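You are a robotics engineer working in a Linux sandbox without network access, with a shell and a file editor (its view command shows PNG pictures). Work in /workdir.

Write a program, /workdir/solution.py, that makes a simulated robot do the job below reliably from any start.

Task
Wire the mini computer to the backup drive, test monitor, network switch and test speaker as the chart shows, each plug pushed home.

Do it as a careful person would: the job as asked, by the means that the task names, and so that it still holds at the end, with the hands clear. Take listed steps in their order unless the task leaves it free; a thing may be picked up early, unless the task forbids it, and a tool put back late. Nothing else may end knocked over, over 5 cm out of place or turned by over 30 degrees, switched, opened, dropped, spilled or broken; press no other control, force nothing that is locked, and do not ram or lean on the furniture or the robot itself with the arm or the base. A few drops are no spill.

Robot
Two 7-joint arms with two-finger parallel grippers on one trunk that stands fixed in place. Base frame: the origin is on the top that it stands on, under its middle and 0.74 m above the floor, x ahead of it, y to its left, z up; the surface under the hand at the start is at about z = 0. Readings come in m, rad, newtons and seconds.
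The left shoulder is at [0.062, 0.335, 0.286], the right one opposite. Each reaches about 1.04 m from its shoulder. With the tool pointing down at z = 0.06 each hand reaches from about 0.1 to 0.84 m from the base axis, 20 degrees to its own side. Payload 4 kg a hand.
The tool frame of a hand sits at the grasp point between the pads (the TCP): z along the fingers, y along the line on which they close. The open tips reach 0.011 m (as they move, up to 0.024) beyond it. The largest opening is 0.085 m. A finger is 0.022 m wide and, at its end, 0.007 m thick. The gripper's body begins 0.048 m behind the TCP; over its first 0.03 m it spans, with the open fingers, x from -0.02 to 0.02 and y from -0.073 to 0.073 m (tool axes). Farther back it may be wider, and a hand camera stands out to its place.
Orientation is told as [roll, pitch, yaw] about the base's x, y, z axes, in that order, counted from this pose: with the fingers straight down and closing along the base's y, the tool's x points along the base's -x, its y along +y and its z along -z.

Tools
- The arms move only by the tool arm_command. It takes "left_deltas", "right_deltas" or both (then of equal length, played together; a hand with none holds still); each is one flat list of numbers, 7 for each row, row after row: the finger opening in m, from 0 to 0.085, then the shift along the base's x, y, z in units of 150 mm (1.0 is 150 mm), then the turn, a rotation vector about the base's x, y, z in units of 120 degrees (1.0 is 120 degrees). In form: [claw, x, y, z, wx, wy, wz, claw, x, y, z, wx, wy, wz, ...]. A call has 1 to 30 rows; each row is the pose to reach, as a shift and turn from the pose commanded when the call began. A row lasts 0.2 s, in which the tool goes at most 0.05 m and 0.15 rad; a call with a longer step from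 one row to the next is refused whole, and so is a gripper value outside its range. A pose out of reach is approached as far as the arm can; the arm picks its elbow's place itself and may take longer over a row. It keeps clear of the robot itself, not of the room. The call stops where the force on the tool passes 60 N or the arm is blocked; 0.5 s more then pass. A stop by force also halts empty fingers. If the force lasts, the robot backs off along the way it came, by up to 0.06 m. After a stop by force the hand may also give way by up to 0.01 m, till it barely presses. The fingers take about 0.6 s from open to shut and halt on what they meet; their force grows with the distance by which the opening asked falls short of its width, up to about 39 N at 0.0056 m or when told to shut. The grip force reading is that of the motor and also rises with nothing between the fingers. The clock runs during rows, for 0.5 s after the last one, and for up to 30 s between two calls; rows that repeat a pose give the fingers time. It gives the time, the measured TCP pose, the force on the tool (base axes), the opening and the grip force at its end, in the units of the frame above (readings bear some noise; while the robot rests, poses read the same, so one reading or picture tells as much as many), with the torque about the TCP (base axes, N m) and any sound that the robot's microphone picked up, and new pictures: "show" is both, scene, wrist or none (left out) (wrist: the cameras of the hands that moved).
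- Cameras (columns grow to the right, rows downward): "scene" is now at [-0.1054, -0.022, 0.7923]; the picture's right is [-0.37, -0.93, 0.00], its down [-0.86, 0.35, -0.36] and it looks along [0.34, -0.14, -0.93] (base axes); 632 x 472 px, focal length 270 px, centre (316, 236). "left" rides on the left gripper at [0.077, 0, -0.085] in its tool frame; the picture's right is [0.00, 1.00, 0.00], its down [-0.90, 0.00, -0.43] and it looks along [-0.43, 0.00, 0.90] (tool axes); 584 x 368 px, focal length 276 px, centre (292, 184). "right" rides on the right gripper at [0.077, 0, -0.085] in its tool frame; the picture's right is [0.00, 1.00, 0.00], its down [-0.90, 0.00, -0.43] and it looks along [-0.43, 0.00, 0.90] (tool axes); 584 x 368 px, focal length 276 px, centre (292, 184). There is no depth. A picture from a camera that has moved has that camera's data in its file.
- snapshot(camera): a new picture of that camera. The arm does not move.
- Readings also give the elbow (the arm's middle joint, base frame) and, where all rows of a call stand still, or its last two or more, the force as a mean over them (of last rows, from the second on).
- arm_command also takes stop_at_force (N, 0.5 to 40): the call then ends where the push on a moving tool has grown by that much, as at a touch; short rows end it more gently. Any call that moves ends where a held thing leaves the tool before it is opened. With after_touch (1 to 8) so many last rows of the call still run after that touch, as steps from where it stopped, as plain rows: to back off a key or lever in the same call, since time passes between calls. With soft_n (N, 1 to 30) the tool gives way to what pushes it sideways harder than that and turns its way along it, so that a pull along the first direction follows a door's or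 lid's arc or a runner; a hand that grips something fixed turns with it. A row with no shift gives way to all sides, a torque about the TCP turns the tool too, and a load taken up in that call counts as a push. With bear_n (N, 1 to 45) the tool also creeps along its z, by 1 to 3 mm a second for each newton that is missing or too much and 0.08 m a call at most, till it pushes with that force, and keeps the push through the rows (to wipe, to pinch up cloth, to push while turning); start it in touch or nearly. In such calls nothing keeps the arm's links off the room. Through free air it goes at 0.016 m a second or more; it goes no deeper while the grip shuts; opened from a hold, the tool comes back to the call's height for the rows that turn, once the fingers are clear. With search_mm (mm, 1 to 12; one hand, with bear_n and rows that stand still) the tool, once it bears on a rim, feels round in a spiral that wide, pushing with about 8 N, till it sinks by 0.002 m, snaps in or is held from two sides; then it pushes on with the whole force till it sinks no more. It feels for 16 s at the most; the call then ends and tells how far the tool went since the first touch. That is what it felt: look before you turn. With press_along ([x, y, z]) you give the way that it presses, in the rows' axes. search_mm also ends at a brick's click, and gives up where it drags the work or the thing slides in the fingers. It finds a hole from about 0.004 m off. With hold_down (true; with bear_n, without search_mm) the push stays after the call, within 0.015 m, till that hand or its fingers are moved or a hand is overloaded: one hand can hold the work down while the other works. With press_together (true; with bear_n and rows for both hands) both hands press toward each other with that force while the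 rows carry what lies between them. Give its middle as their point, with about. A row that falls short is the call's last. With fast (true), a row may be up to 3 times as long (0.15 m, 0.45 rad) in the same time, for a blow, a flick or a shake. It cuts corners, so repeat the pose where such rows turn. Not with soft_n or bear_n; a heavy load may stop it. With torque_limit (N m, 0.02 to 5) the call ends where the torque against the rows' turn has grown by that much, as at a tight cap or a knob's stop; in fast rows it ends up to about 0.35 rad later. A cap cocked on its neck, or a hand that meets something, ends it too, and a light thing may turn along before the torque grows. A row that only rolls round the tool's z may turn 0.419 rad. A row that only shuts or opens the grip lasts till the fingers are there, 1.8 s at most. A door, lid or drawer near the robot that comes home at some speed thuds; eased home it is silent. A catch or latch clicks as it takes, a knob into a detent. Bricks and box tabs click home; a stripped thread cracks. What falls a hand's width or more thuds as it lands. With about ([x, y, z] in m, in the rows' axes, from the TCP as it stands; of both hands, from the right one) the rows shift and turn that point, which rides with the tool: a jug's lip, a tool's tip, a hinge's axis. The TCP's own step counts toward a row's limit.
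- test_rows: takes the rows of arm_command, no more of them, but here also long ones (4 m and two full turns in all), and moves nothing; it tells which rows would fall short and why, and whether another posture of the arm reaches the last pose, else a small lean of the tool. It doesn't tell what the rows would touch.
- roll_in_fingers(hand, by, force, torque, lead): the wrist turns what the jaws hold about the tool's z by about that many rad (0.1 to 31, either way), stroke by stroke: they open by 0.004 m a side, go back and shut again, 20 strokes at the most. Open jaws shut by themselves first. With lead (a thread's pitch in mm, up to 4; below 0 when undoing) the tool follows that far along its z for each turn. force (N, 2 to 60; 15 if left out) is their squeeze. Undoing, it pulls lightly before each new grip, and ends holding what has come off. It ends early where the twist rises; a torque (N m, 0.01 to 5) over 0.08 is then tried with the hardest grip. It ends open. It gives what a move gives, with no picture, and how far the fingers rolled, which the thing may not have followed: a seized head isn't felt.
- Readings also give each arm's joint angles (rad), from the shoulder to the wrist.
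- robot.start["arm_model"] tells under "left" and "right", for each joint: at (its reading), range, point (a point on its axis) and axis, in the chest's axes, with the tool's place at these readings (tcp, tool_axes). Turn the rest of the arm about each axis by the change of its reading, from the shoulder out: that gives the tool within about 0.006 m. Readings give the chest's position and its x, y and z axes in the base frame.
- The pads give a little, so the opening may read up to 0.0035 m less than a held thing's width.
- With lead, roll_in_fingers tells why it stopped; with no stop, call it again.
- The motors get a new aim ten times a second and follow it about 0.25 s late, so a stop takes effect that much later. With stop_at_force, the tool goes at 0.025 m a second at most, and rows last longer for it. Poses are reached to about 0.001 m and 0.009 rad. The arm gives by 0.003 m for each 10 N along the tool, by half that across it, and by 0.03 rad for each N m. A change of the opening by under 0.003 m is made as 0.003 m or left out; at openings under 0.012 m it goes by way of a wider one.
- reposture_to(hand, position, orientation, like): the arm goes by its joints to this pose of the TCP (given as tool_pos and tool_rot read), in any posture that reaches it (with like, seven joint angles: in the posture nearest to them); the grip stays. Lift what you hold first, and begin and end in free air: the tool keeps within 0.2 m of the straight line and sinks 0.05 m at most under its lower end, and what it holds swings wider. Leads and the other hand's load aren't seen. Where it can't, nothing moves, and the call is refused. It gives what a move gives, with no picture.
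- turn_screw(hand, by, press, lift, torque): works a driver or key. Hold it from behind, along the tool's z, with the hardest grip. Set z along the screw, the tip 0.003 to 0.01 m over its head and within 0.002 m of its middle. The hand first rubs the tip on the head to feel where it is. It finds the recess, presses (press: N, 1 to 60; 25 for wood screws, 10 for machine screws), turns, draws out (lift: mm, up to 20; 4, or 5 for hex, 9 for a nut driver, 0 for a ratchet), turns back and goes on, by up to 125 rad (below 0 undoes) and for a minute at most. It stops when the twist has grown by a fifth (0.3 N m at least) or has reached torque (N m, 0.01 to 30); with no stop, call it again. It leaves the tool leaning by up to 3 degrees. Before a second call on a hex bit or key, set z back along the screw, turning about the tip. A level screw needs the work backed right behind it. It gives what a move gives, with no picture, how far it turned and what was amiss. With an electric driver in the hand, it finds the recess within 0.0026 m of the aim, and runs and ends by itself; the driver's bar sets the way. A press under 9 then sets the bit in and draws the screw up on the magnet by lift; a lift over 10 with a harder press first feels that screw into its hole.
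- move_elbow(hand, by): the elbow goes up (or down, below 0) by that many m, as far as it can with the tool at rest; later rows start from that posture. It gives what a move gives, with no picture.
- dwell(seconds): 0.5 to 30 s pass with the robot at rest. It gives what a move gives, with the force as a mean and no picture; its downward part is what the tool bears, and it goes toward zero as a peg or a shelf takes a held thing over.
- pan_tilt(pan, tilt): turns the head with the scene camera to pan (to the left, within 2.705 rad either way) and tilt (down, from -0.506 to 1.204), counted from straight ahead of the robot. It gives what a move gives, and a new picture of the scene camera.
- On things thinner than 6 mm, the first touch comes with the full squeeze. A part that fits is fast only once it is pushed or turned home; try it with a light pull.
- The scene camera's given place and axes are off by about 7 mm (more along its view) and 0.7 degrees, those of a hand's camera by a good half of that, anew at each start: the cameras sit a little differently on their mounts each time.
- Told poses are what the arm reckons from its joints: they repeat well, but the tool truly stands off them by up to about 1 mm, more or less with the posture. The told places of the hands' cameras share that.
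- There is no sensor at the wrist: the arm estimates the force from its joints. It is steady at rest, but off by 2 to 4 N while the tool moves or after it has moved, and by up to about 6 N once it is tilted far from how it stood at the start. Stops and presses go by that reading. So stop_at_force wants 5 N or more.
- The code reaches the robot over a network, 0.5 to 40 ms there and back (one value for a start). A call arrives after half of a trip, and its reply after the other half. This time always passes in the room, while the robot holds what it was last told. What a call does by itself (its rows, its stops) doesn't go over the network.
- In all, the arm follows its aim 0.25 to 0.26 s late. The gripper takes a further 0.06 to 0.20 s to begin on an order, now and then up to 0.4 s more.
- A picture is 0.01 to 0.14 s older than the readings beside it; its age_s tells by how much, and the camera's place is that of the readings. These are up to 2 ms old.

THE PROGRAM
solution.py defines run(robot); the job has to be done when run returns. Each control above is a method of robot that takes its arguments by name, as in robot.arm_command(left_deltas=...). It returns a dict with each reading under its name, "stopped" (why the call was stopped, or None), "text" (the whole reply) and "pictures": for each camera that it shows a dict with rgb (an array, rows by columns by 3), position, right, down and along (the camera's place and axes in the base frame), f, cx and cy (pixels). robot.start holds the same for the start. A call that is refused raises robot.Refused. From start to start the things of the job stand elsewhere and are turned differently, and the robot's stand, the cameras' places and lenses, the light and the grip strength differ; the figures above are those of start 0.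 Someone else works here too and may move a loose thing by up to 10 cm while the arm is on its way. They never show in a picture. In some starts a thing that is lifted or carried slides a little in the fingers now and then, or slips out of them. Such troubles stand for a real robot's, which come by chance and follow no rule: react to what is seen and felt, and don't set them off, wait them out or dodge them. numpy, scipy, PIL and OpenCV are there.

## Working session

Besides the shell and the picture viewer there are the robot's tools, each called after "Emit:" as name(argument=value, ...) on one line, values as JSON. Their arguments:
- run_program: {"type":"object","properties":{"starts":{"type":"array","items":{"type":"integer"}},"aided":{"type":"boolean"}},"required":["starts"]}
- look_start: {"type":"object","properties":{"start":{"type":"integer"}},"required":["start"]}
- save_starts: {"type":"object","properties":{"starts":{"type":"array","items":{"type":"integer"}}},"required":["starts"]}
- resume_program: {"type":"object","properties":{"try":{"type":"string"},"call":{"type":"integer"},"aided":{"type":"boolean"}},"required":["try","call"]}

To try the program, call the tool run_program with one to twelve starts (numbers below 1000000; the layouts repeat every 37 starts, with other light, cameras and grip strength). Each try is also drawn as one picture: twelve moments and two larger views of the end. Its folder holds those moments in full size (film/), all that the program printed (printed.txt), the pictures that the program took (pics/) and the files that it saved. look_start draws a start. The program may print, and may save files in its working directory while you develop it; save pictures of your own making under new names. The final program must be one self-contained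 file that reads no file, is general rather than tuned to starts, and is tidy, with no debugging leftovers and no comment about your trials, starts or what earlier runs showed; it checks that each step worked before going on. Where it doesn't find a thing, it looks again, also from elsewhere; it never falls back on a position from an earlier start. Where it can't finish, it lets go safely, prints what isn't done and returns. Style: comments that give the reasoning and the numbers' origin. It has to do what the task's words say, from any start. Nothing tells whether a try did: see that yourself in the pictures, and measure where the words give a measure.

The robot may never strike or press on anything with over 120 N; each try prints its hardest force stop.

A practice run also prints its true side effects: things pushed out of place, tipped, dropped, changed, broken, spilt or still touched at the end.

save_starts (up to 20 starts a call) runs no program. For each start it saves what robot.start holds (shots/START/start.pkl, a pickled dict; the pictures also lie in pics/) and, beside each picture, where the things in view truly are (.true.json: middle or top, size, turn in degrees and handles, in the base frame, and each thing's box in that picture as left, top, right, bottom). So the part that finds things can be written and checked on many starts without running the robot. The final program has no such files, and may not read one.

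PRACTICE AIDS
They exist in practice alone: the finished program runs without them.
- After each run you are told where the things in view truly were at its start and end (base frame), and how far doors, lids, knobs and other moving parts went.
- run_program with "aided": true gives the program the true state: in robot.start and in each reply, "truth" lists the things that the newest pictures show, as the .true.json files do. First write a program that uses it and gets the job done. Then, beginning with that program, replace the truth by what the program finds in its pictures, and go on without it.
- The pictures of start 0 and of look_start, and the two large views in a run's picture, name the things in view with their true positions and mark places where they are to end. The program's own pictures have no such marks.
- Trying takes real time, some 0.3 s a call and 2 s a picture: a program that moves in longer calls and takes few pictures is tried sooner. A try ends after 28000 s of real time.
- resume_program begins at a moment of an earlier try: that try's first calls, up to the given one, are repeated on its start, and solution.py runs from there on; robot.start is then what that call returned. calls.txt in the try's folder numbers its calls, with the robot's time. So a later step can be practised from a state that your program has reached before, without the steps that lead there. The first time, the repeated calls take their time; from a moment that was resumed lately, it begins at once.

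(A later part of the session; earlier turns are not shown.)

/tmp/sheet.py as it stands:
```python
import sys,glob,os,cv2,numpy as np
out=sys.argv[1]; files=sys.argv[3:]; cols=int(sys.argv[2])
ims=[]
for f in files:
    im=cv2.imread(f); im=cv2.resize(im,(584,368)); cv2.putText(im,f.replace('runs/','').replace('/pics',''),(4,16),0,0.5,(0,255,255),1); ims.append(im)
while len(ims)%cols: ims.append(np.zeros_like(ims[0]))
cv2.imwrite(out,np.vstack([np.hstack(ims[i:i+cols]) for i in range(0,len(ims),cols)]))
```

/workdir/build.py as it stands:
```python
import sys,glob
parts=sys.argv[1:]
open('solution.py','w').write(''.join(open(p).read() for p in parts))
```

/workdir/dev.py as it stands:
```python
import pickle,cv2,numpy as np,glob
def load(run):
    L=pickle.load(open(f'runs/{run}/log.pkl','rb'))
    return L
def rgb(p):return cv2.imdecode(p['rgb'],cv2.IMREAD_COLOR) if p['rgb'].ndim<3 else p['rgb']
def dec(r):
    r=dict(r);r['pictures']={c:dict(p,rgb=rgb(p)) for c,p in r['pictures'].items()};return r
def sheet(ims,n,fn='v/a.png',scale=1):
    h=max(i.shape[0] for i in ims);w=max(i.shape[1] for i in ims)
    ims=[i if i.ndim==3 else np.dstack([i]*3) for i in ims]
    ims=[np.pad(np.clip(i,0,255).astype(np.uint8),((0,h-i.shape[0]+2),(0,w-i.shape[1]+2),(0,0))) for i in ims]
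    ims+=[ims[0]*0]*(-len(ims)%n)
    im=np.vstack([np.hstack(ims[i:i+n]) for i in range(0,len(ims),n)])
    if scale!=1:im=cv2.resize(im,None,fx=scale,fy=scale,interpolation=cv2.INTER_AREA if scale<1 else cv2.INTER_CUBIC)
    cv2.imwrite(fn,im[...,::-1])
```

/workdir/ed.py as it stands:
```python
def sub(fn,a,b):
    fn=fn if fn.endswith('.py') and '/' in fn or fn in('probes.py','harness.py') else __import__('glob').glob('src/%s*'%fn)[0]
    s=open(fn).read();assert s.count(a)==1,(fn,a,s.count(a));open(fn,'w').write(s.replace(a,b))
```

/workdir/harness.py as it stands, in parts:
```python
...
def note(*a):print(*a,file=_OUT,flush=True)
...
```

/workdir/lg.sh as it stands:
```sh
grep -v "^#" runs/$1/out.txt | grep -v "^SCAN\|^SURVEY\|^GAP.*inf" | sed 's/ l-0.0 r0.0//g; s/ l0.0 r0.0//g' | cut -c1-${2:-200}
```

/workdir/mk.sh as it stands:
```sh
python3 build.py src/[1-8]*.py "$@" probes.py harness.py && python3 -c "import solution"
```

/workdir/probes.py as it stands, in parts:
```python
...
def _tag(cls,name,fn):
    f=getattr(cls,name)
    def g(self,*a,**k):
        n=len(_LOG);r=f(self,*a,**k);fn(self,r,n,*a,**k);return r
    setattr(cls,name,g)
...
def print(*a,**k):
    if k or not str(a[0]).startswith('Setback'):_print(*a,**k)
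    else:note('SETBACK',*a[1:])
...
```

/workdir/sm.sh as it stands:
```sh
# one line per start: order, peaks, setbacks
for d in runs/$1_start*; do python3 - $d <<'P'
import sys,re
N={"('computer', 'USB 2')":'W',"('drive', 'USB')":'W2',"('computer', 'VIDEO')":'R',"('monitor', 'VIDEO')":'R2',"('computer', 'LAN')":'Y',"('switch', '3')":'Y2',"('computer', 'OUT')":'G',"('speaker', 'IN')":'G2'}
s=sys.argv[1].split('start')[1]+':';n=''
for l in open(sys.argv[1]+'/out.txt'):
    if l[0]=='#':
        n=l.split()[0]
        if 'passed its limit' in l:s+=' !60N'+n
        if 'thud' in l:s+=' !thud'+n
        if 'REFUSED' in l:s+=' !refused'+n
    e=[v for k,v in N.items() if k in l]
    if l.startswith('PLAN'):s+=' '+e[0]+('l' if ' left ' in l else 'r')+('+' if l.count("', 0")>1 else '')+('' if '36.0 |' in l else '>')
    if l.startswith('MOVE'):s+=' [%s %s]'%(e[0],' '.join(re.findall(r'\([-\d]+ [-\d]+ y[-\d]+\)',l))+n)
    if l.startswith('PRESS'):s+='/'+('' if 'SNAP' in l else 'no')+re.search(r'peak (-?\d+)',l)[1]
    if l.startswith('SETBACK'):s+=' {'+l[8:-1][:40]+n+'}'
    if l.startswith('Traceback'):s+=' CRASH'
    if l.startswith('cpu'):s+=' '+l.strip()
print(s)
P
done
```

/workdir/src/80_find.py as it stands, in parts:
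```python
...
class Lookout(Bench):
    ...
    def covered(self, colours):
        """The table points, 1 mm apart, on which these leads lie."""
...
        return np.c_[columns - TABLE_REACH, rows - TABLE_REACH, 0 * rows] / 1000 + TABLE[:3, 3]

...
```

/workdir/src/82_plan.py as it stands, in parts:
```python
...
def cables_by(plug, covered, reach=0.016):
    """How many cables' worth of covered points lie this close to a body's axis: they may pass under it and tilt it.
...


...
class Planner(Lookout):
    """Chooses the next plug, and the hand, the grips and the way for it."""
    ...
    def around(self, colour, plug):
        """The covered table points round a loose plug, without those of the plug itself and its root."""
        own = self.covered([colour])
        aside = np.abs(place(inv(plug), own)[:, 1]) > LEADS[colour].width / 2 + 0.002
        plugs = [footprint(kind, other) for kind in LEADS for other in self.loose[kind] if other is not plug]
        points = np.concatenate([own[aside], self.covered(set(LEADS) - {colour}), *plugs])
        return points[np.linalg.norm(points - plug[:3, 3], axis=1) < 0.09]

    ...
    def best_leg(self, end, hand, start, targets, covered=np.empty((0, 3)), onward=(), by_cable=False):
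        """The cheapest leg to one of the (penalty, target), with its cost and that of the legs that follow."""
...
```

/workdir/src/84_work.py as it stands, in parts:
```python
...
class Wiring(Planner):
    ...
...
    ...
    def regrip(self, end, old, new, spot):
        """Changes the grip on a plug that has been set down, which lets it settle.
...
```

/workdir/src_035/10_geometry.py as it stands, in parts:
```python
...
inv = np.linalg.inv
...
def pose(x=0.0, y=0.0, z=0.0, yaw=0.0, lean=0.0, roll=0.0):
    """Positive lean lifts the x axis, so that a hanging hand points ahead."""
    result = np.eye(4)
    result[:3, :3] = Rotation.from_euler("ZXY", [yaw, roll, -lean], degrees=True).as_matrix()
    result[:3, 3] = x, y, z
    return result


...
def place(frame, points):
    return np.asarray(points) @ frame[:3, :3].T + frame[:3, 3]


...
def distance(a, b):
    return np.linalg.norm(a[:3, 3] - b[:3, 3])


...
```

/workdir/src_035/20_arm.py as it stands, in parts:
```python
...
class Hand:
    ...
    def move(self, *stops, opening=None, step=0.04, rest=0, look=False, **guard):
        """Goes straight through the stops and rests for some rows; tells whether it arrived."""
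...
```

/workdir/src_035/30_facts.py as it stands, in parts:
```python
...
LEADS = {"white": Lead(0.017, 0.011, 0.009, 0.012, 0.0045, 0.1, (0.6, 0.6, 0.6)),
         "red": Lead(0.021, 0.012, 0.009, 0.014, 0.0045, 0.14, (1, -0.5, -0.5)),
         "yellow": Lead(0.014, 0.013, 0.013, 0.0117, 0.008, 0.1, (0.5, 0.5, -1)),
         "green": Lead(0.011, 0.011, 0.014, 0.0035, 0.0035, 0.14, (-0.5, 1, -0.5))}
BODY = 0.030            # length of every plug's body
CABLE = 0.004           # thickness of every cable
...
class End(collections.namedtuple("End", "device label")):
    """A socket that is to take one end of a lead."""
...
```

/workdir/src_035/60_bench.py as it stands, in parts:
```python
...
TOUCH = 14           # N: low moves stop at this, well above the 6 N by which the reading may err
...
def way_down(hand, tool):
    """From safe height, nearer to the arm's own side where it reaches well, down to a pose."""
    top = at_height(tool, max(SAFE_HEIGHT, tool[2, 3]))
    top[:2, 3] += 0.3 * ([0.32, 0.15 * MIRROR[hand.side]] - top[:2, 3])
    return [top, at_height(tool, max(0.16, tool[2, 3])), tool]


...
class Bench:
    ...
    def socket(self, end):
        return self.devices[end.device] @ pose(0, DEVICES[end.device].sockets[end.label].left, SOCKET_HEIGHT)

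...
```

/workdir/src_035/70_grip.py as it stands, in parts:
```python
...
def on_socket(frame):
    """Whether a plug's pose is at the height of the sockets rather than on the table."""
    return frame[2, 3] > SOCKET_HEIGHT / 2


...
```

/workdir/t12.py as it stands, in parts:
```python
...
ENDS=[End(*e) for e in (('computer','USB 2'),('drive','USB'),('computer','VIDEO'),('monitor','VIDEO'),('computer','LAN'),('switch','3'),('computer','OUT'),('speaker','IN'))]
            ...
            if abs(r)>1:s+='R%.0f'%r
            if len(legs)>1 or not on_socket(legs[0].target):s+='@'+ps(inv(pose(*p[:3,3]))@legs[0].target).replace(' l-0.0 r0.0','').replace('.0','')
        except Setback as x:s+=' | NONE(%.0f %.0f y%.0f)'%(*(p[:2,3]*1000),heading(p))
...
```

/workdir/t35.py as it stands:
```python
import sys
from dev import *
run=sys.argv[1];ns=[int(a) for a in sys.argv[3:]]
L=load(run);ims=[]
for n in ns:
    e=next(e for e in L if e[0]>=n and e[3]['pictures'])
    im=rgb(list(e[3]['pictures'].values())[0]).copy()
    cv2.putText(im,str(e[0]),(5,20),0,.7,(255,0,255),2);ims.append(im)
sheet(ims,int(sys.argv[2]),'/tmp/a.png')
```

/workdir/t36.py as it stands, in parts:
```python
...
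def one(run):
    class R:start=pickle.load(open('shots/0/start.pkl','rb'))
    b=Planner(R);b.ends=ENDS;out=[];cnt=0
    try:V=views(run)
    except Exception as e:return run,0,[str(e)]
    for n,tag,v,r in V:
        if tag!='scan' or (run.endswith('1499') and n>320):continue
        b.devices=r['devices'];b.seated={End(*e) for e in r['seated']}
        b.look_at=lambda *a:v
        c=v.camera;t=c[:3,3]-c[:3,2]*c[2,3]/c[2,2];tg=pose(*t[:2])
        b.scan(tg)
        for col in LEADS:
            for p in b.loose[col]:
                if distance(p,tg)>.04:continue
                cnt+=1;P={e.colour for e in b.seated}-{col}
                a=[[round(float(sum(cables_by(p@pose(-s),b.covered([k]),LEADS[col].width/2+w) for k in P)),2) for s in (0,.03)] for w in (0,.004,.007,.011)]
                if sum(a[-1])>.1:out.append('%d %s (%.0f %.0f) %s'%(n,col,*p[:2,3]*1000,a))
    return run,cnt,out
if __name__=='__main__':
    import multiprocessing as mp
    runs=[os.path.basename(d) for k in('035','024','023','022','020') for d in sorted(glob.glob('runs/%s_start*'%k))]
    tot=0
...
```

```bash
cd /workdir && git status 2>/dev/null | head -3; diff -rq src src_035; python3 - <<'E'
from ed import sub
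sub('80','''        rows, columns = np.nonzero(np.any([self.cover[colour] for colour in colours], axis=0))
''','''        rows, columns = np.nonzero(np.any([self.cover[colour] & (colour in colours) for colour in LEADS], axis=0))
''')
sub('82','''    def trapped(self, end, plug):
        """Whether a lead that is plugged in hangs over a plug, or over its cable a body's length behind it.

        Lifted from there, the plug would wind that cable round itself or a finger. A crossing
        counts 0.5 or more and a glint half of that; in case of a mistake, this is heeded for five tries only.
        """
        plugged = {other.colour for other in self.seated} - {end.colour}
        above = sum(cables_by(part, self.covered([colour]), LEADS[end.colour].width / 2)
                    for colour in plugged for part in (plug, plug @ pose(-BODY)))
        return above > 0.4 and not on_socket(plug) and len(self.failed[end]) + len(self.left_at[end]) < 5
''','''    def hanging(self, end):
        """The table points under the other leads that are plugged in."""
        return self.covered({other.colour for other in self.seated} - {end.colour})

    def trapped(self, end, plug):
        """Whether a lead that is plugged in hangs over a plug, over its cable a body's length
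        behind it, or so close along its side that it would come between the fingers.

        Lifted from there, the plug would wind that cable round itself or a finger. A crossing counts 0.5 or
        more, a glint half of that, a cable alongside 2. In case of a mistake, this is heeded for five tries only.
        """
        hanging, half = self.hanging(end), LEADS[end.colour].width / 2
        above = sum(cables_by(part, hanging, half) for part in (plug, plug @ pose(-BODY)))
        caught = above > 0.4 or cables_by(plug, hanging, half + 0.007) > 1
        return caught and not on_socket(plug) and len(self.failed[end]) + len(self.left_at[end]) < 5
''')
sub('82','''        The cable is followed from the plug in steps of 12 mm, and held as if the plug were right ahead.
        """
''','''        The cable is followed from the plug in steps of 12 mm, and held as if the plug were right ahead.
        The fingers must not cross a hanging cable on their way, as they would hook it.
        """
''')
sub('82','''        points, frame = self.covered([end.colour]), plug @ pose(-BODY - 0.012)
''','''        points, hanging, frame = self.covered([end.colour]), self.hanging(end), plug @ pose(-BODY - 0.012)
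''')
sub('82','''            targets = [(penalty + 0.3 * step, pull @ start) for penalty, pull in pulls[:8]]
            for hand in self.hands:
                yield self.best_leg(end, hand, start, targets, self.around(end.colour, start), by_cable=True)
''','''            targets = sorted(((penalty + 0.3 * step + 6 * crosses(frame, pull @ frame, hanging), pull @ start)
                              for penalty, pull in pulls[:40]), key=first)
            for hand in self.hands:
                yield self.best_leg(end, hand, start, targets[:8], self.around(end.colour, start), by_cable=True)
''')
sub('82','''def footprint(colour, plug):
''','''def crosses(start, target, covered):
    """How surely, from 0 to 1, shut fingers meet a cable among the covered points on a straight way."""
    way = np.linspace(start[:2, 3], target[:2, 3], 15)
    return min(np.sum(spatial.distance.cdist(covered[:, :2], way).min(1) < 0.015) / 100, 1)


def footprint(colour, plug):
''')
sub('84','''    def carry(self, leg, held):
''','''    def slip_out(self, grip, held):
        """Draws a held plug back from under a cable that lies across its front: lifted, it would take that along."""
        hand, lead = grip.hand, LEADS[grip.colour]
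        x, y, _ = place(inv(hand.at @ held), self.covered(set(LEADS) - {grip.colour})).T
        across = x[(x > -grip.back) & (x < lead.tip) & (np.abs(y) < lead.width / 2)]
        if grip.back < BODY and across.size > 15:       # a cable covers 40 points or more
            back = pose(across.min() - lead.tip - CABLE, 0, 0.001)
            hand.move(hand.told @ held @ back @ inv(held), step=0.005, stop_at_force=TOUCH)

    def carry(self, leg, held):
''')
sub('84','''            held = self.regrip(end, legs[0].grip, legs[0].grip, hand.at @ held)
        for before''','''            held = self.regrip(end, legs[0].grip, legs[0].grip, hand.at @ held)
        if not on_socket(legs[0].start):
            self.slip_out(legs[0].grip, held)
        for before''')
E
sed -n '/def follow/,/return False/p' src/84*.py; cat exp_resume.py
```

```text
Files src/40_camera.py and src_035/40_camera.py differ
    def follow(self, end, legs):
        """Takes a plug along its legs; tells whether it snapped home.

        After a setback it is laid back on the table rather than dropped.
        """
        hand, held = legs[0].grip.hand, self.pick(legs)
        if on_socket(legs[0].start):
            if on_socket(legs[0].target):
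                return self.press(hand, held, legs[0].target, LEADS[end.colour].tip, (0, 0))[1] == "home"
            if not self.pull(hand, held):
                raise Setback("the plug does not come out")
            self.seated.discard(end)
        elif self.tipped[end] and len(legs) == 1 and on_socket(legs[0].target):
            held = self.regrip(end, legs[0].grip, legs[0].grip, hand.at @ held)
        if not on_socket(legs[0].start):
            self.slip_out(legs[0].grip, held)
        for before, leg in zip([None, *legs], legs):
            if before:
                held = self.regrip(end, before.grip, leg.grip, leg.start)
            try:
                self.carry(leg, held)
                if on_socket(leg.target):
                    return self.insert(end, leg, held)
            except Setback:
                if hand.opening > 0.001 and not on_socket(leg.start):
                    self.carry(leg._replace(target=leg.start), held)
                raise
        return False

# dev: take over a half done job
def run(robot):
    job = Wiring(robot)
    for h in job.hands:
        h.told_opening=h.opening
        if h.told[2,3]<.1:job.rise(h)
    assert job.prepare()
    for name in DEVICES:
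        view=job.survey(name)
        for end in job.ends:
            if end.device==name and job.gap(view,end)<.003:job.seated.add(end);job.home.add(end)
    job.wire()
    for hand in job.hands:job.attempt(job.park, hand)
    print('undone',[e for e in job.ends if e not in job.home])
```

```bash
cd /workdir && python3 - <<'E'
from ed import sub
sub('84','''        elif self.tipped[end] and len(legs) == 1 and on_socket(legs[0].target):
            held = self.regrip(end, legs[0].grip, legs[0].grip, hand.at @ held)
        if not on_socket(legs[0].start):
            self.slip_out(legs[0].grip, held)
''','''        else:
            self.slip_out(legs[0].grip, held)
            if self.tipped[end] and len(legs) == 1 and on_socket(legs[0].target):
                held = self.regrip(end, legs[0].grip, legs[0].grip, hand.at @ held)
''')
sub('84','''            back = pose(across.min() - lead.tip - CABLE, 0, 0.001)
''','''            back = pose(across.min() - lead.tip - CABLE)
''')
s=open('t36.py').read()
a=s.index("                cnt+=1");b=s.index("    return run,cnt,out")
s=s[:a]+'''                cnt+=1;lead=LEADS[col];o=[]
                for k in set(LEADS)-{col}:
                    x,y,_=place(inv(p),b.covered([k])).T
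                    ac=x[(x>-.015)&(x<lead.tip)&(abs(y)<lead.width/2)]
                    if ac.size>5:o.append('%s n%d x%.0f'%(k,ac.size,ac.min()*1000))
                if o:out.append('%d %s (%.0f %.0f) %s'%(n,col,*p[:2,3]*1000,o))
'''+s[b:]
s=s.replace("('035','024','023','022','020')","('035','022')")
open('t37.py','w').write(s)
E
timeout 570 python3 t37.py | tr '\n' ' ' | sed 's/ 0[23][0-9]_/\n&/g' | sed 's/   */ | /g' | cut -c1-700
```

```text
035_start1484 | 16 | 87 yellow (340 -152) ['white n108 x3'] | 437 yellow (305 -348) ['white n103 x4'] | 473 green (294 12) ['white n53 x3']
 035_start1485 | 9 | 345 yellow (345 -220) ['white n56 x4']
 035_start1489 | 13 | 77 yellow (309 -284) ['white n86 x3']
 035_start1492 | 13 | 57 yellow (294 -188) ['white n100 x3'] | 177 yellow (294 -188) ['white n6 x5'] | 325 yellow (314 -334) ['white n81 x4']
 035_start1493 | 17 | 51 yellow (282 -96) ['white n107 x2'] | 63 yellow (283 -96) ['white n113 x2'] | 101 yellow (282 -96) ['white n115 x2'] | 164 yellow (281 -96) ['white n114 x2'] | 202 yellow (281 -95) ['white n115 x2'] | 265 yellow (281 -96) ['white n113 x2'] | 331 yellow (274 -250) ['white n11 x5']
 035_start1494 | 16 | 75 yellow (304 -80) ['white n38 x3'] | 344 yellow (300 -260) ['white n94 x3']
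 035_start1495 | 12 | 81 yellow (307 -204) ['white n97 x3'] | 325 yellow (303 -343) ['white n106 x4']
 035_start1499 | 19 | 51 yellow (264 -114) ['white n123 x1'] | 115 green (260 51) ['white n36 x2'] | 138 green (225 -19) ['white n30 x3'] | 169 white (293 -82) ['yellow n44 x-12'] | 200 green (212 -11) ['white n13 x8'] | 227 white (294 -83) ['yellow n11 x2']
 035_start1503 | 17 | 308 yellow (303 -242) ['white n96 x3']
 035_start1510 | 9 | 81 yellow (338 -204) ['white n61 x4'] | 145 white (173 -72) ['red n10 x5'] | 247 red (224 -103) ['white n72 x2'] | 352 yellow (324 -344) ['white n106 x4']
 035_start1516 | 14 | 114 yellow (308 -86) ['white n17 x4'] | 334 yellow (266 -245) ['white n83 x4']
 022_start14 | 19 | 109 yellow (338 -115) ['white n7 x5'] | 377 yellow (307 -257) ['white n86 x3']
 022_start15 | 13 | 81 yellow (305 -204) ['white n49 x4'] | 348 yellow (301 -343) ['white n88 x4']
 022_start19 | 19 | 51 yellow (264 -113) ['white n132 x1'] | 63 yellow (265 -113) ['white n140 x1'] | 116 green (260 51) ['white n34 x4'] | 342 yellow (254 -212) ['white n93 x3'] 206 
```

```bash
cd /workdir && python3 - <<'E'
from ed import sub
sub('84','''        across = x[(x > -grip.back) & (x < lead.tip) & (np.abs(y) < lead.width / 2)]
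        if grip.back < BODY and across.size > 15:       # a cable covers 40 points or more
''','''        aside = np.abs(y) - lead.tip_width / 2      # the metal tip itself passes for white
        across = x[(x > -grip.back) & (x < lead.tip) & (aside > 0.002) & (aside < 0.007)]
        if grip.back < BODY and across.size > 15:       # a cable covers some 40 points there
''')
s=open('t37.py').read()
s=s.replace("(abs(y)<lead.width/2)","(abs(y)>lead.tip_width/2+.002)&(abs(y)<lead.tip_width/2+.007)")
open('t37.py','w').write(s)
E
timeout 570 python3 t37.py | tr '\n' ' ' | sed 's/ 0[23][0-9]_/\n&/g' | sed 's/   */ | /g' | cut -c1-700
```

```text
035_start1484 | 16 | 473 green (294 12) ['white n34 x1']
 035_start1492 | 13 | 214 green (257 -114) ['red n44 x-15', 'yellow n10 x-13']
 035_start1499 | 19 | 115 green (260 51) ['white n33 x-1'] | 138 green (225 -19) ['white n28 x-2'] | 161 white (264 12) ['red n14 x-13'] | 169 white (293 -82) ['yellow n96 x-15'] | 200 green (212 -11) ['white n25 x1'] | 227 white (294 -83) ['yellow n89 x-15'] | 261 white (281 -65) ['yellow n28 x-15']
 035_start1510 | 9 | 145 white (173 -72) ['red n39 x-1'] | 247 red (224 -103) ['green n16 x1']
 022_start19 | 19 | 116 green (260 51) ['white n32 x0'] | 228 green (210 75) ['red n8 x-9', 'yellow n10 x-15'] 206 
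```

```bash
cd /workdir && cat >> probes.py <<'E'
def _slip(s,r,n,grip,held):
    if len(_LOG)>n:note('SLIPOUT',grip.colour)
_tag(Wiring,'slip_out',_slip)
E
sed -i "s/    if l.startswith('SETBACK')/    if l.startswith('SLIPOUT'):s+=' ~slip'+n\n&/" sm.sh && sh mk.sh && awk 'length>120' src/*.py
```

```text
(no output)
```

Emit:
run_program(starts=[1483,1499])

```text
start 1483: the program ran to its end; ended at 1160 s after 484 calls; force stops 0; side effects: none; picture: runs/036_start1483/film.png
truly, at the start (base frame, m): white usb lead middle [0.237, 0.156, 0.003]; white plug middle [0.265, 0.067, 0.006], turned -122.0 degrees; white plug middle [0.329, 0.169, 0.006], turned -122.0 degrees; red video lead middle [0.218, 0.199, 0.003]; red plug middle [0.329, 0.057, 0.006], turned -88.0 degrees; red plug middle [0.318, 0.369, 0.006], turned -88.0 degrees; yellow network lead middle [0.206, -0.167, 0.003]; yellow plug middle [0.25, -0.075, 0.007], turned -68.0 degrees; yellow plug middle [0.302, -0.204, 0.007], turned -68.0 degrees; green audio lead middle [0.181, -0.197, 0.003]; green plug middle [0.24, -0.004, 0.006], turned -73.0 degrees; green plug middle [0.337, -0.325, 0.006], turned -73.0 degrees; backup drive middle [0.444, 0.177, 0.055], turned -93.0 degrees; test monitor middle [0.458, 0.334, 0.101], turned -90.0 degrees; network switch middle [0.429, -0.223, 0.031], turned -90.0 degrees; test speaker middle [0.457, -0.364, 0.075], turned -92.0 degrees
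truly, at the end (base frame, m): white usb lead middle [0.317, 0.117, 0.032]; white plug middle [0.388, 0.059, 0.036], turned -90.0 degrees; white plug middle [0.388, 0.176, 0.036], turned -90.0 degrees; red video lead middle [0.284, 0.167, 0.014]; red plug middle [0.388, 0.019, 0.036], turned -90.0 degrees; red plug middle [0.388, 0.335, 0.036], turned -90.0 degrees; yellow network lead middle [0.317, -0.166, 0.031]; yellow plug middle [0.39, -0.092, 0.036], turned -90.0 degrees; yellow plug middle [0.39, -0.24, 0.036], turned -90.0 degrees; green audio lead middle [0.283, -0.195, 0.014]; green plug middle [0.391, -0.021, 0.036], turned -90.0 degrees; green plug middle [0.391, -0.367, 0.036], turned -90.0 degrees; security module middle [0.232, -0.709, 0.019], turned -90.0 degrees; coin cell middle [0.28, -0.759, 0.014], turned -90.0 degrees; flash module middle [0.28, -0.709, 0.024], turned -90.0 degrees
All plugs are home.

start 1499: the program ran to its end; ended at 2723 s after 1146 calls; force stops 0; side effects: none; picture: runs/036_start1499/film.png
truly, at the start (base frame, m): white usb lead middle [0.25, 0.038, 0.006]; white plug middle [0.298, -0.036, 0.006], turned -88.0 degrees; white plug middle [0.293, 0.084, 0.006], turned -89.0 degrees; red video lead middle [0.192, 0.175, 0.003]; red plug middle [0.29, 0.013, 0.006], turned -87.0 degrees; red plug middle [0.276, 0.326, 0.006], turned -88.0 degrees; yellow network lead middle [0.159, -0.091, 0.005]; yellow plug middle [0.202, -0.007, 0.007], turned -74.0 degrees; yellow plug middle [0.256, -0.117, 0.007], turned -63.0 degrees; green audio lead middle [0.161, -0.131, 0.004]; green plug middle [0.251, 0.049, 0.006], turned -84.0 degrees; green plug middle [0.292, -0.286, 0.006], turned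 -85.0 degrees; backup drive middle [0.457, 0.176, 0.055], turned -90.0 degrees; network switch middle [0.45, -0.215, 0.031], turned -88.0 degrees; test speaker middle [0.442, -0.352, 0.075], turned -87.0 degrees; mini computer middle [0.458, -0.001, 0.032], turned -90.0 degrees
truly, at the end (base frame, m): white usb lead middle [0.344, 0.134, 0.036]; white plug middle [0.388, 0.061, 0.036], turned -89.0 degrees; white plug middle [0.388, 0.177, 0.036], turned -90.0 degrees; red video lead middle [0.299, 0.186, 0.016]; red plug middle [0.388, 0.021, 0.036], turned -90.0 degrees; red plug middle [0.388, 0.334, 0.036], turned -90.0 degrees; yellow network lead middle [0.316, -0.159, 0.027]; yellow plug middle [0.39, -0.09, 0.036], turned -89.0 degrees; yellow plug middle [0.391, -0.231, 0.036], turned -90.0 degrees; green audio lead middle [0.276, -0.215, 0.015]; green plug middle [0.391, -0.019, 0.036], turned -90.0 degrees; green plug middle [0.318, -0.336, 0.006], turned -47.0 degrees; test speaker middle [0.459, -0.353, 0.075], turned -90.0 degrees; network card middle [0.267, -0.647, 0.04], turned -90.0 degrees; network switch middle [0.459, -0.215, 0.031], turned -90.0 degrees; graphics card middle [0.436, -0.647, 0.04], turned -90.0 degrees
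Not done: computer USB 2, drive USB, computer VIDEO, monitor VIDEO, computer LAN, switch 3, computer OUT, speaker IN
```

```bash
cd /workdir; sh sm.sh 036 | cut -c1-3000
```

```text
1483: Yl/16 [R (340 57 y2) (199 79 y0)#111] Wl/29 W2r/26 [G (248 -1 y17) (299 -21 y0)#241] Rr/22 R2r/25 Y2l/16 Gl/19 G2l/17 cpu 61
1499: Yl/21 [G (260 51 y7) (224 -19 y0)#113] ~slip#121 Wl/15 W2l/24 [G (239 11 y2) (224 -19 y0)#225] ~slip#233 [G (238 10 y2) (224 -19 y0)#249] ~slip#257 Rl/14 R2r/20 Y2l/15 Gl/13 [G2 (378 -308 y32) (341 -382 y25)#466] G2r> G2r> G2r> !thud#521 [G2 (370 -287 y44) (298 -393 y-7)#529] G2l> {the left arm cannot rise#546} {the left arm cannot rise#552} {the left arm cannot rise#558} {the left arm cannot rise#564} {the left arm cannot rise#570} {the left arm cannot rise#576} {the left arm cannot rise#582} {the left arm cannot rise#588} {the left arm cannot rise#594} {the left arm cannot rise#600} {the left arm cannot rise#606} {the left arm cannot rise#612} {the left arm cannot rise#618} {the left arm cannot rise#624} {the left arm cannot rise#630} {the left arm cannot rise#636} {the left arm cannot rise#642} {the left arm cannot rise#648} {the left arm cannot rise#654} {the left arm cannot rise#660} {the left arm cannot rise#666} {the left arm cannot rise#672} {the left arm cannot rise#678} {the left arm cannot rise#684} {the left arm cannot rise#690} {the left arm cannot rise#696} {the left arm cannot rise#702} {the left arm cannot rise#708} {the left arm cannot rise#714} {the left arm cannot rise#720} {the left arm cannot rise#726} {the left arm cannot rise#732} {the left arm cannot rise#738} {the left arm cannot rise#744} {the left arm cannot rise#750} {the left arm cannot rise#756} {the left arm cannot rise#762} {the left arm cannot rise#768} {the left arm cannot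 rise#774} {the left arm cannot rise#780} {the left arm cannot rise#786} {the left arm cannot rise#792} {the left arm cannot rise#798} {the left arm cannot rise#804} {the left arm cannot rise#810} {the left arm cannot rise#816} {the left arm cannot rise#822} {the left arm cannot rise#828} {the left arm cannot rise#834} {the left arm cannot rise#840} {the left arm cannot rise#846} {the left arm cannot rise#852} {the left arm cannot rise#858} {the left arm cannot rise#864} {the left arm cannot rise#870} {the left arm cannot rise#876} {the left arm cannot rise#882} {the left arm cannot rise#888} {the left arm cannot rise#894} {the left arm cannot rise#900} {the left arm cannot rise#906} {the left arm cannot rise#912} {the left arm cannot rise#918} {the left arm cannot rise#924} {the left arm cannot rise#930} {the left arm cannot rise#936} {the left arm cannot rise#942} {the left arm cannot rise#948} {the left arm cannot rise#954} {the left arm cannot rise#960} {the left arm cannot rise#966} {the left arm cannot rise#972} {the left arm cannot rise#978} {the left arm cannot rise#984} {the left arm cannot rise#990} {the left arm cannot rise#996} {the left arm cannot rise#1002} {the left arm cannot rise#1008} {the left arm cannot rise#1014} {the left arm cannot rise#1020} {the left arm cannot rise#1026} {the left arm cannot rise#1032} {the left arm cannot rise#1038} {the left arm cannot rise#1044} {the left arm cannot rise#1050} {the left arm cannot rise#1056} {the left arm cannot rise#1062} {the
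```

```bash
cd /workdir && awk '/^#452 /{p=1} /^#553 /{p=0} p' runs/036_start1499/out.txt | sed 's/ l-0.0 r0.0//g; s/ l0.0 r0.0//g; s/ q \[[^]]*\] ey[-0-9.]*//' | grep -v "o8[45]\.[0-9] \(PIC\)\?$" | cut -c1-165; python3 t35.py 036_start1499 3 440 466 469 485 490 505 511 529 533
```

```text
#452 arm l t1082 (370.6 -353.0 37.4 | y0.0 l21.9 r-15.1) F [-1.1 -0.4  0.3] o0.0 
#453 arm l t1086 (379.6 -350.8 38.1 | y-0.3 l21.7 r-15.1) F [-0.9 -0.7  0.8] o0.0  stopped in row 14 (left hand): the force on the tool changed by as much as was ask
#454 arm l t1086 (359.2 -351.0 37.5 | y0.2 l21.9 r-15.0) F [0.3 0.5 0.7] o0.0 
#455 arm l t1099 (347.8 -200.2 269.3 | y0.1 l22.0 r-15.0) F [ 0.9 -0.5  1.5] o0.0 
#456 rep l t1100 (328.7 -185.6 270.1 | y0.1 l19.9 r-14.9) F [0.2 0.  0. ] o0.0 
SURVEY speaker (398.8 -352.4 0.0 | y0.2)
SCAN {'w': [], 'r': [], 'y': [], 'g': ['(378 -308 y32)']}
SCAN {'w': [], 'r': [], 'y': [], 'g': ['(378 -308 y32)']}
MOVE ('speaker', 'IN') 2.1 right (0, 0.055, 0.001, 0.007) (378 -308 y32) (341 -382 y25)
PLAN ('speaker', 'IN') right ((0, 0.055, 0.001, 0.007), '(371 -317 y25)', '(341.4 -381.9 5.5 | y25.4)', 0) cpu 82
#469 rep r t1149 (320.5 -283.5 270.0 | y25.3 l0.1 r-0.2) F [ 1.1  0.3 -0.4] o28.9 
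#470 arm r t1150 (320.4 -341.9 159.9 | y25.3 l-0.0 r-0.1) F [ 2.  -0.1 -0.9] o24.8 
#471 arm r t1154 (320.3 -341.2 85.0 | y25.3 l-0.0 r-0.2) F [ 1.2  0.3 -0.8] o24.8 PIC
#472 arm r t1156 (320.3 -341.1 54.3 | y25.3 l-0.0 r-0.2) F [ 0.4  0.3 -0.9] o24.8 
#473 arm r t1158 (320.5 -340.9 25.1 | y25.3 l-0.0 r-0.2) F [ 0.2  0.7 -0.8] o24.8 
#474 arm r t1159 (320.4 -340.9 25.1 | y25.3 l-0.0 r-0.2) F [ 0.4  0.9 -0.6] o3.5 
HELD (0.6 0.0 -0.1 | y-0.0) 
#475 arm r t1163 (290.9 -405.3 39.2 | y25.3 l-0.0 r-0.2) F [ 0.8  1.1 -0.9] o3.5 
#476 arm r t1164 (291.2 -405.6 25.1 | y25.3 l-0.0 r-0.2) F [0.6 0.6 1. ] o3.5 
#477 arm r t1166 (291.1 -405.7 25.3 | y25.3 l-0.0 r-0.2) F [0.6 0.5 0.6] o3.5 
#478 arm r t1167 (291.1 -405.6 25.3 | y25.3 l-0.0 r-0.2) F [0.6 0.4 0.6] o18.9 
#479 arm r t1178 (298.9 -329.1 270.1 | y25.3 l-0.0 r-0.2) F [ 0.7  1.2 -1.3] o18.9 
#480 rep r t1182 (119.7 -850.2 419.3 | y-45.1 l0.0 r0.3) F [ 1.2  0.7 -0.5] o18.9 
SURVEY speaker (398.9 -352.5 0.0 | y-0.1)
GAP ('speaker', 'IN') inf 
SCAN {'w': [], 'r': [], 'y': [], 'g': ['(353 -381 y16)']}
PLAN ('speaker', 'IN') right ((0, 0.024, 0.001, 0.007), '(353 -381 y16)', '(348.9 -332.5 5.5 | y-0.0)', 0) cpu 92
#490 rep r t1222 (326.3 -316.4 270.4 | y15.4 l0.2 r0.1) F [ 1.1 -0.3 -0.5] o18.9 
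#491 arm r t1224 (329.5 -388.2 159.4 | y15.4 l-0.1 r0.0) F [0.  0.5 0.7] o24.8 
#492 arm r t1228 (329.4 -387.8 85.0 | y15.4 l-0.1 r-0.1) F [ 0.  -0.1 -0.5] o24.8 PIC
#493 arm r t1230 (329.6 -387.6 54.4 | y16.4 l-0.1 r-0.1) F [-0.3  0.6  0.7] o24.8 
#494 arm r t1231 (330.2 -388.1 25.1 | y16.4 l-0.1 r-0.1) F [ 1.3  0.2 -0.8] o24.8 
#495 arm r t1233 (330.2 -388.1 25.1 | y16.4 l-0.0 r-0.1) F [ 1.5  0.4 -0.7] o10.8 
HELD (0.3 0.0 -0.1 | y-0.0) 
#496 arm r t1239 (324.6 -332.7 93.8 | y-0.0 l-0.0 r-0.1) F [ 0.6 -0.2 -0.6] o10.8 
#497 arm r t1242 (323.9 -332.6 25.7 | y0.0 l-0.1 r-0.1) F [ 0.1  0.4 -0.7] o10.8 
#498 arm r t1244 (323.9 -332.7 25.7 | y-0.0 l-0.0 r-0.1) F [-0.1  0.3 -0.6] o10.8 
#499 arm r t1245 (323.9 -332.7 25.7 | y-0.0 l-0.0 r-0.1) F [ 0.   0.4 -0.7] o18.9 
#500 arm r t1256 (322.2 -278.0 270.2 | y-0.0 l-0.0 r-0.1) F [ 1.7  0.9 -0.6] o18.9 
#501 rep r t1265 (119.9 -850.0 419.8 | y-45.1 l0.1 r-0.2) F [ 0.6 -0.7 -1. ] o18.9 
SURVEY speaker (399.1 -352.7 0.0 | y-0.2)
GAP ('speaker', 'IN') inf 
SCAN {'w': [], 'r': [], 'y': [], 'g': ['(345 -325 y24)']}
PLAN ('speaker', 'IN') right ((0, 0.024, 0.001, 0.007), '(345 -325 y24)', '(349.1 -292.7 5.5 | y-0.0)', 0) cpu 109
#511 rep r t1311 (321.9 -279.3 270.0 | y23.9 l0.2 r-0.3) F [-1.3  0.5 -1.5] o18.9 
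#512 arm r t1312 (322.3 -334.5 159.8 | y24.0 l-0.1 r0.0) F [ 0.8  0.9 -0.2] o24.8 
#513 arm r t1316 (322.6 -335.0 84.6 | y23.9 l-0.1 r-0.1) F [ 0.5 -0.3 -0.1] o24.8 PIC
#514 arm r t1318 (322.8 -335.0 54.3 | y24.4 l-0.2 r-0.1) F [ 0.9  0.5 -0.7] o24.8 
#515 arm r t1320 (323.2 -334.7 24.9 | y24.4 l-0.1 r-0.1) F [ 0.5  0.6 -0.1] o24.8 
#516 arm r t1322 (323.1 -334.7 24.8 | y24.8 l-0.1 r-0.1) F [1.  0.4 0. ] o11.1 
HELD (0.0 0.0 0.2 | y-0.0 l0.1 r0.0) 
#517 arm r t1327 (325.0 -292.5 94.2 | y-0.0 l-0.1 r0.2) F [ 0.9  0.1 -0.7] o10.8 
#518 arm r t1330 (325.3 -292.9 25.3 | y-0.0 l-0.1 r0.2) F [-0.4 -0.6  4.5] o10.8 
#519 arm r t1331 (325.4 -292.7 25.3 | y0.1 l-0.1 r0.2) F [-0.2 -0.8  0.4] o10.8 
#520 arm r t1333 (325.4 -292.7 25.3 | y0.1 l-0.1 r0.2) F [-0.3 -0.6  0.4] o19.2 
#521 arm r t1344 (323.4 -250.4 270.2 | y0.1 l-0.1 r0.1) F [ 0.9 -0.4 -1.4] o18.9  heard: thud
#522 rep r t1352 (119.4 -850.3 419.7 | y-45.1) F [ 1.5 -0.2 -1.9] o18.9 
SURVEY speaker (398.8 -352.5 0.0 | y-0.1)
GAP ('speaker', 'IN') inf 
SCAN {'w': [], 'r': [], 'y': [], 'g': ['(370 -287 y44)']}
MOVE ('speaker', 'IN') 2.4 left (10, 0.055, 0.001, 0.007) (370 -287 y44) (298 -393 y-7)
PLAN ('speaker', 'IN') left ((10, 0.055, 0.001, 0.007), '(344 -348 y-7)', '(297.6 -393.3 5.5 | y-7.3)', 0) cpu 127
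#532 arm l t1392 (285.5 -340.1 160.3 | y-7.3 l10.0 r0.1) F [1.1 0.6 0.9] o24.8 
#533 arm l t1396 (286.0 -339.6 85.2 | y-7.4 l9.9 r0.0) F [ 0.8 -1.8  0.4] o24.8 PIC
#534 arm l t1398 (285.8 -340.1 55.2 | y-7.4 l9.9 r0.0) F [0.2 0.5 0.1] o24.8 
#535 arm l t1399 (285.9 -339.4 25.5 | y-7.4 l9.9 r0.0) F [1. 0. 1.] o24.8 
#536 arm l t1401 (286.1 -340.4 25.7 | y-7.4 l9.9 r0.0) F [1.  0.5 0.9] o3.5 
HELD (0.0 0.0 0.2 | y-0.0 l0.1 r0.0) 
#537 arm l t1405 (239.2 -385.7 40.0 | y-7.4 l9.9 r0.0) F [ 1.7  0.4 -0.4] o3.5 
#538 arm l t1406 (239.3 -385.6 26.1 | y-7.4 l9.9 r0.0) F [ 0.9  0.8 -0.6] o3.5 
#539 arm l t1407 (239.3 -385.5 25.8 | y-7.4 l9.9 r0.0) F [ 0.8  0.9 -0.7] o3.5 
#540 arm l t1408 (239.3 -385.5 25.8 | y-7.4 l9.9 r0.0) F [ 0.6  0.8 -0.9] o19.7 
#541 arm l t1414 (238.6 -383.8 149.3 | y-7.3 l10.2 r-0.4) F [0.6 0.1 0.9] o19.7  left hand out of reach, approached as far as the arm can: row 6 (row 6: joint 4 at i
#542 arm l t1418 (239.2 -384.8 75.5 | y-7.4 l10.0 r0.2) F [0.8 0.1 0.2] o19.7 
#543 arm l t1419 (227.6 -371.6 75.2 | y-7.4 l10.0 r0.2) F [ 0.6 -0.1 -0.2] o19.7  left hand out of reach, approached as far as the arm can: row 2 (row 2: the arm wou
#544 arm l t1421 (239.5 -385.4 76.5 | y-7.4 l9.5 r0.0) F [0.8 0.  0.4] o19.7 
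#545 arm l t1423 (226.6 -398.8 76.0 | y-7.4 l9.6 r-0.5) F [1.3 1.  1.1] o19.7  left hand out of reach, approached as far as the arm can: row 2 (row 2: joint 4 at its
#546 arm l t1425 (239.6 -385.9 73.5 | y-7.6 l9.9 r0.2) F [ 1.5  0.5 -0.3] o19.7 
SETBACK the left arm cannot rise
#547 arm l t1429 (238.7 -383.4 148.6 | y-7.6 l10.2 r-0.3) F [ 0.2  0.5 -0.4] o19.7  left hand out of reach, approached as far as the arm can: row 5 (row 5: joint 4 a
#548 arm l t1432 (239.3 -385.6 75.1 | y-7.5 l10.0 r-0.2) F [ 1.8  0.7 -0.6] o19.7 
#549 arm l t1434 (227.0 -372.3 75.4 | y-7.7 l10.0 r-0.2) F [ 0.9 -0.7 -0.5] o19.7  left hand out of reach, approached as far as the arm can: row 2 (row 2: the arm wo
#550 arm l t1435 (240.0 -385.3 75.0 | y-7.5 l9.8 r0.4) F [ 0.8  0.6 -0.6] o19.7 
#551 arm l t1436 (229.1 -396.2 74.3 | y-7.1 l10.0 r0.0) F [ 1.1  0.4 -0.1] o19.7  left hand out of reach, approached as far as the arm can: row 2 (row 2: joint 4 at 
#552 arm l t1438 (239.3 -385.6 75.7 | y-7.6 l10.0 r0.0) F [0.2 0.1 0. ] o19.7 
SETBACK the left arm cannot rise
```

View /tmp/a.png

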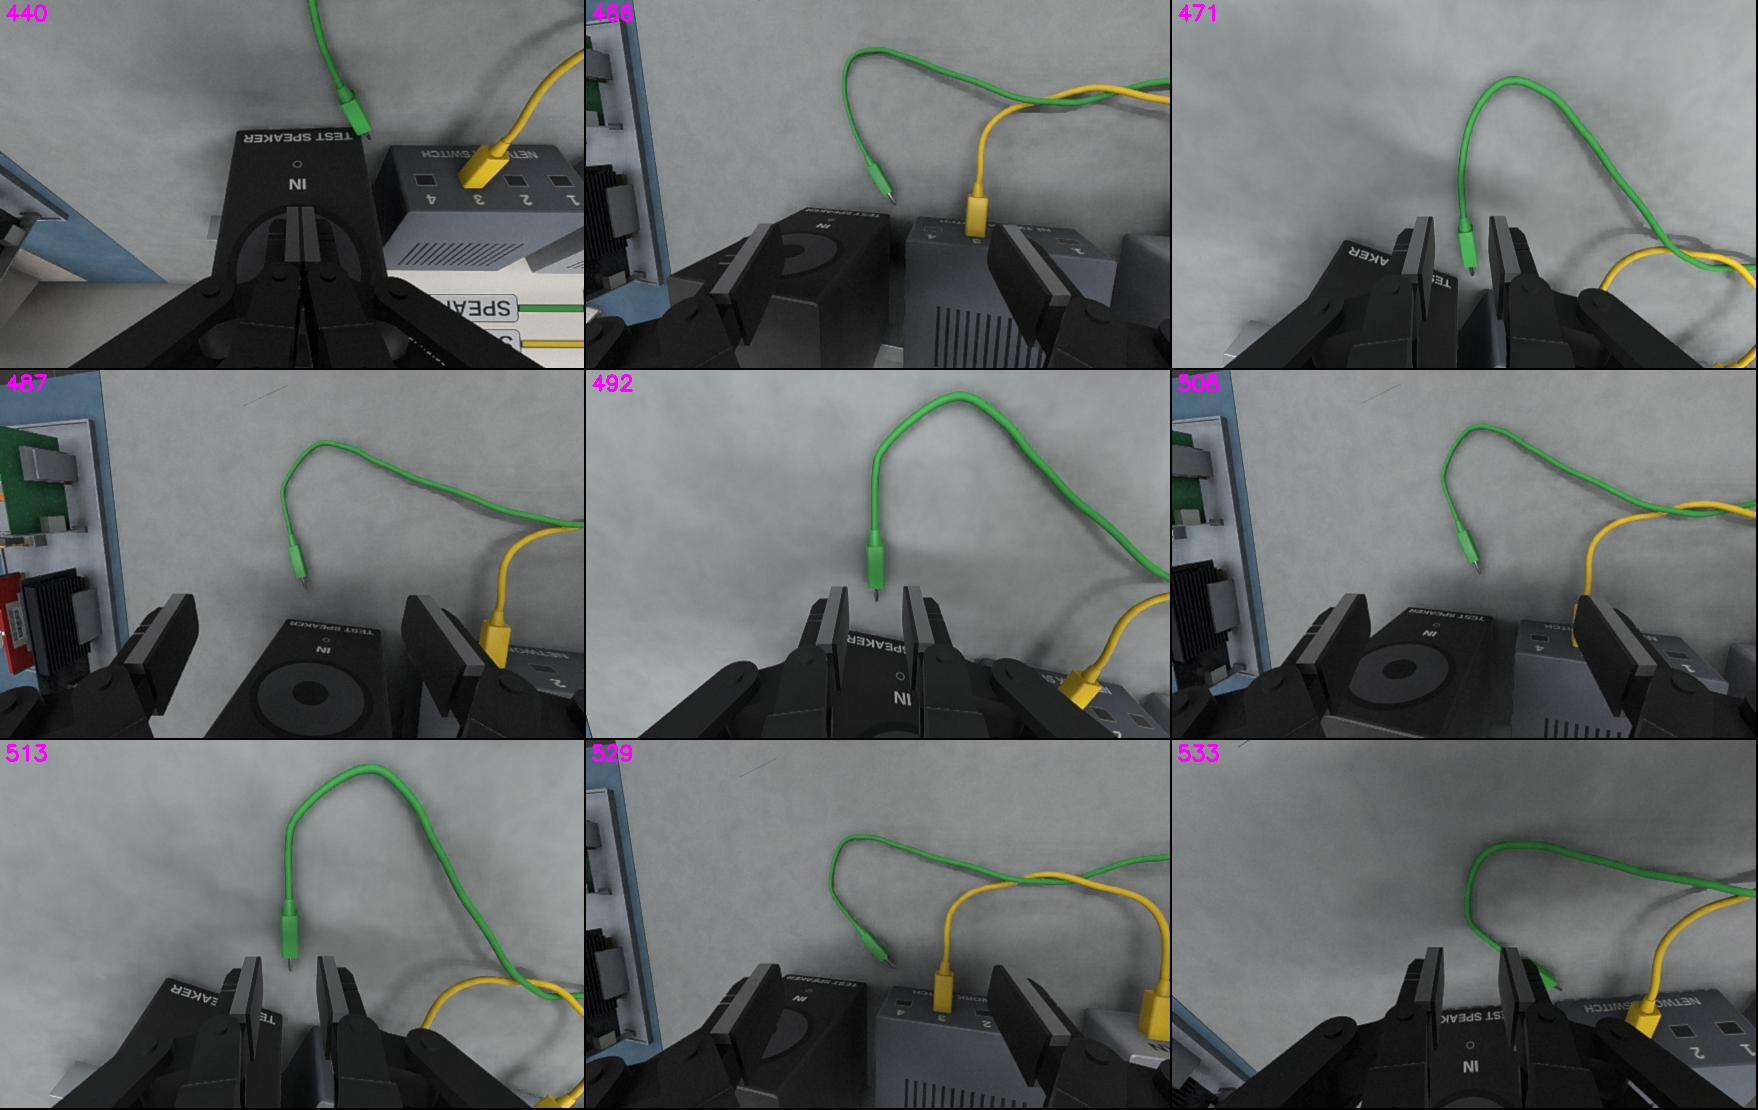

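```bash
cd /workdir; python3 - <<'E'
from ed import sub
sub('60','''            hand.move(low, aside, *way_down(hand, aside)[1::-1], **guard)
''','''            top, above, _ = way_down(hand, aside)
            if not hand.move(low, aside, above, top, **guard) and not hand.reply["stopped"]:
                hand.move(top, **guard)     # at the end of its reach, the arm can rise only on a slant
''')
E
cat > t38.py <<'E'
from off import *
from t12 import ENDS
import time
class R:start=pickle.load(open('shots/0/start.pkl','rb'))
b=Planner(R);b.ends=ENDS;e=ENDS[7]
L=load('036_start1499');r=[x for x in L if x[0]==508][0][3]
b.devices=r['devices'];b.seated={End(*x) for x in r['seated']};b.home=set(b.seated)
for rolls in ((0,-15,15,-30,30,40),(45,),(50,),(55,),(60,)):
  so=[(0,b.socket(e)@pose(roll=r)) for r in rolls]
  print(rolls)
  for x,y,yaw in((378,-308,32),(353,-381,16),(345,-325,24),(340,-276,56),(324,-342,9),(300,-300,10),(280,-400,-10),(318,-336,43),(260,-340,0)):
    o=[]
    for h in b.hands:
        c,leg=b.best_leg(e,h,pose(x/1e3,y/1e3,.0055,yaw=yaw),so);o.append('%s %.1f %s'%(h.side[0],c,tuple(leg.grip)[2:4] if leg else ''))
    print('  ',x,y,yaw,o,flush=True)
E
timeout 550 python3 t38.py
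```

```text
(0, -15, 15, -30, 30, 40)
   378 -308 32 ['l inf ', 'r inf ']
   353 -381 16 ['l inf ', 'r inf ']
   345 -325 24 ['l inf ', 'r inf ']
   340 -276 56 ['l inf ', 'r inf ']
   324 -342 9 ['l 0.8 (20, 0.02)', 'r inf ']
   300 -300 10 ['l inf ', 'r inf ']
   280 -400 -10 ['l inf ', 'r inf ']
   318 -336 43 ['l inf ', 'r inf ']
   260 -340 0 ['l inf ', 'r inf ']
(45,)
   378 -308 32 ['l inf ', 'r inf ']
   353 -381 16 ['l inf ', 'r inf ']
   345 -325 24 ['l inf ', 'r inf ']
   340 -276 56 ['l inf ', 'r inf ']
   324 -342 9 ['l inf ', 'r inf ']
   300 -300 10 ['l inf ', 'r inf ']
   280 -400 -10 ['l inf ', 'r inf ']
   318 -336 43 ['l inf ', 'r inf ']
   260 -340 0 ['l inf ', 'r inf ']
(50,)
   378 -308 32 ['l inf ', 'r inf ']
   353 -381 16 ['l inf ', 'r inf ']
   345 -325 24 ['l inf ', 'r inf ']
   340 -276 56 ['l inf ', 'r inf ']
   324 -342 9 ['l inf ', 'r inf ']
   300 -300 10 ['l inf ', 'r inf ']
   280 -400 -10 ['l inf ', 'r inf ']
   318 -336 43 ['l inf ', 'r inf ']
   260 -340 0 ['l inf ', 'r inf ']
(55,)
   378 -308 32 ['l inf ', 'r inf ']
   353 -381 16 ['l inf ', 'r 0.4 (5, 0.02)']
   345 -325 24 ['l inf ', 'r 0.8 (0, 0.025)']
   340 -276 56 ['l inf ', 'r 0.3 (5, 0.02)']
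   324 -342 9 ['l inf ', 'r inf ']
   300 -300 10 ['l inf ', 'r inf ']
   280 -400 -10 ['l inf ', 'r inf ']
   318 -336 43 ['l inf ', 'r inf ']
   260 -340 0 ['l inf ', 'r inf ']
(60,)
   378 -308 32 ['l inf ', 'r inf ']
   353 -381 16 ['l inf ', 'r 0.4 (5, 0.02)']
   345 -325 24 ['l inf ', 'r 0.8 (0, 0.025)']
   340 -276 56 ['l inf ', 'r inf ']
   324 -342 9 ['l inf ', 'r inf ']
   300 -300 10 ['l inf ', 'r inf ']
   280 -400 -10 ['l inf ', 'r inf ']
   318 -336 43 ['l inf ', 'r inf ']
   260 -340 0 ['l inf ', 'r inf ']
```

```bash
cd /workdir && grep -h "^PLAN ('speaker'" runs/0[23]*/out.txt | grep "36.0 |" | sed -E "s/.*'IN'\) (left|right).*\(\(?([-0-9]+), 0.0[0-9]+, [-0-9.]+, 0.0[0-9]+\), '[^']*', '\([-0-9.]+ ([-0-9]+)\.[0-9] 36.0 \| y[-0-9.]+ l[-0-9.]+ r([-0-9]+)\.[0-9]\).*/\1 roll\4 lean\2/" | sort | uniq -c; ls shots; ls shots/0/pics; python3 /tmp/sheet.py /tmp/a.png 3 $(for k in 0 3 7 12 15 19; do ls shots/$k/pics/*scene.png; done)
```

```text
      7 left roll-15 lean20
     20 left roll0 lean20
      1 left roll0 lean25
      2 right roll0 lean20
     12 right roll15 lean20
      2 right roll30 lean20
      1 right roll40 lean10
0
1
10
11
12
13
14
15
16
17
18
19
2
3
4
5
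6
7
8
9
000_left.json
000_left.png
000_left.true.json
000_right.json
000_right.png
000_right.true.json
000_scene.json
000_scene.png
000_scene.true.json
```

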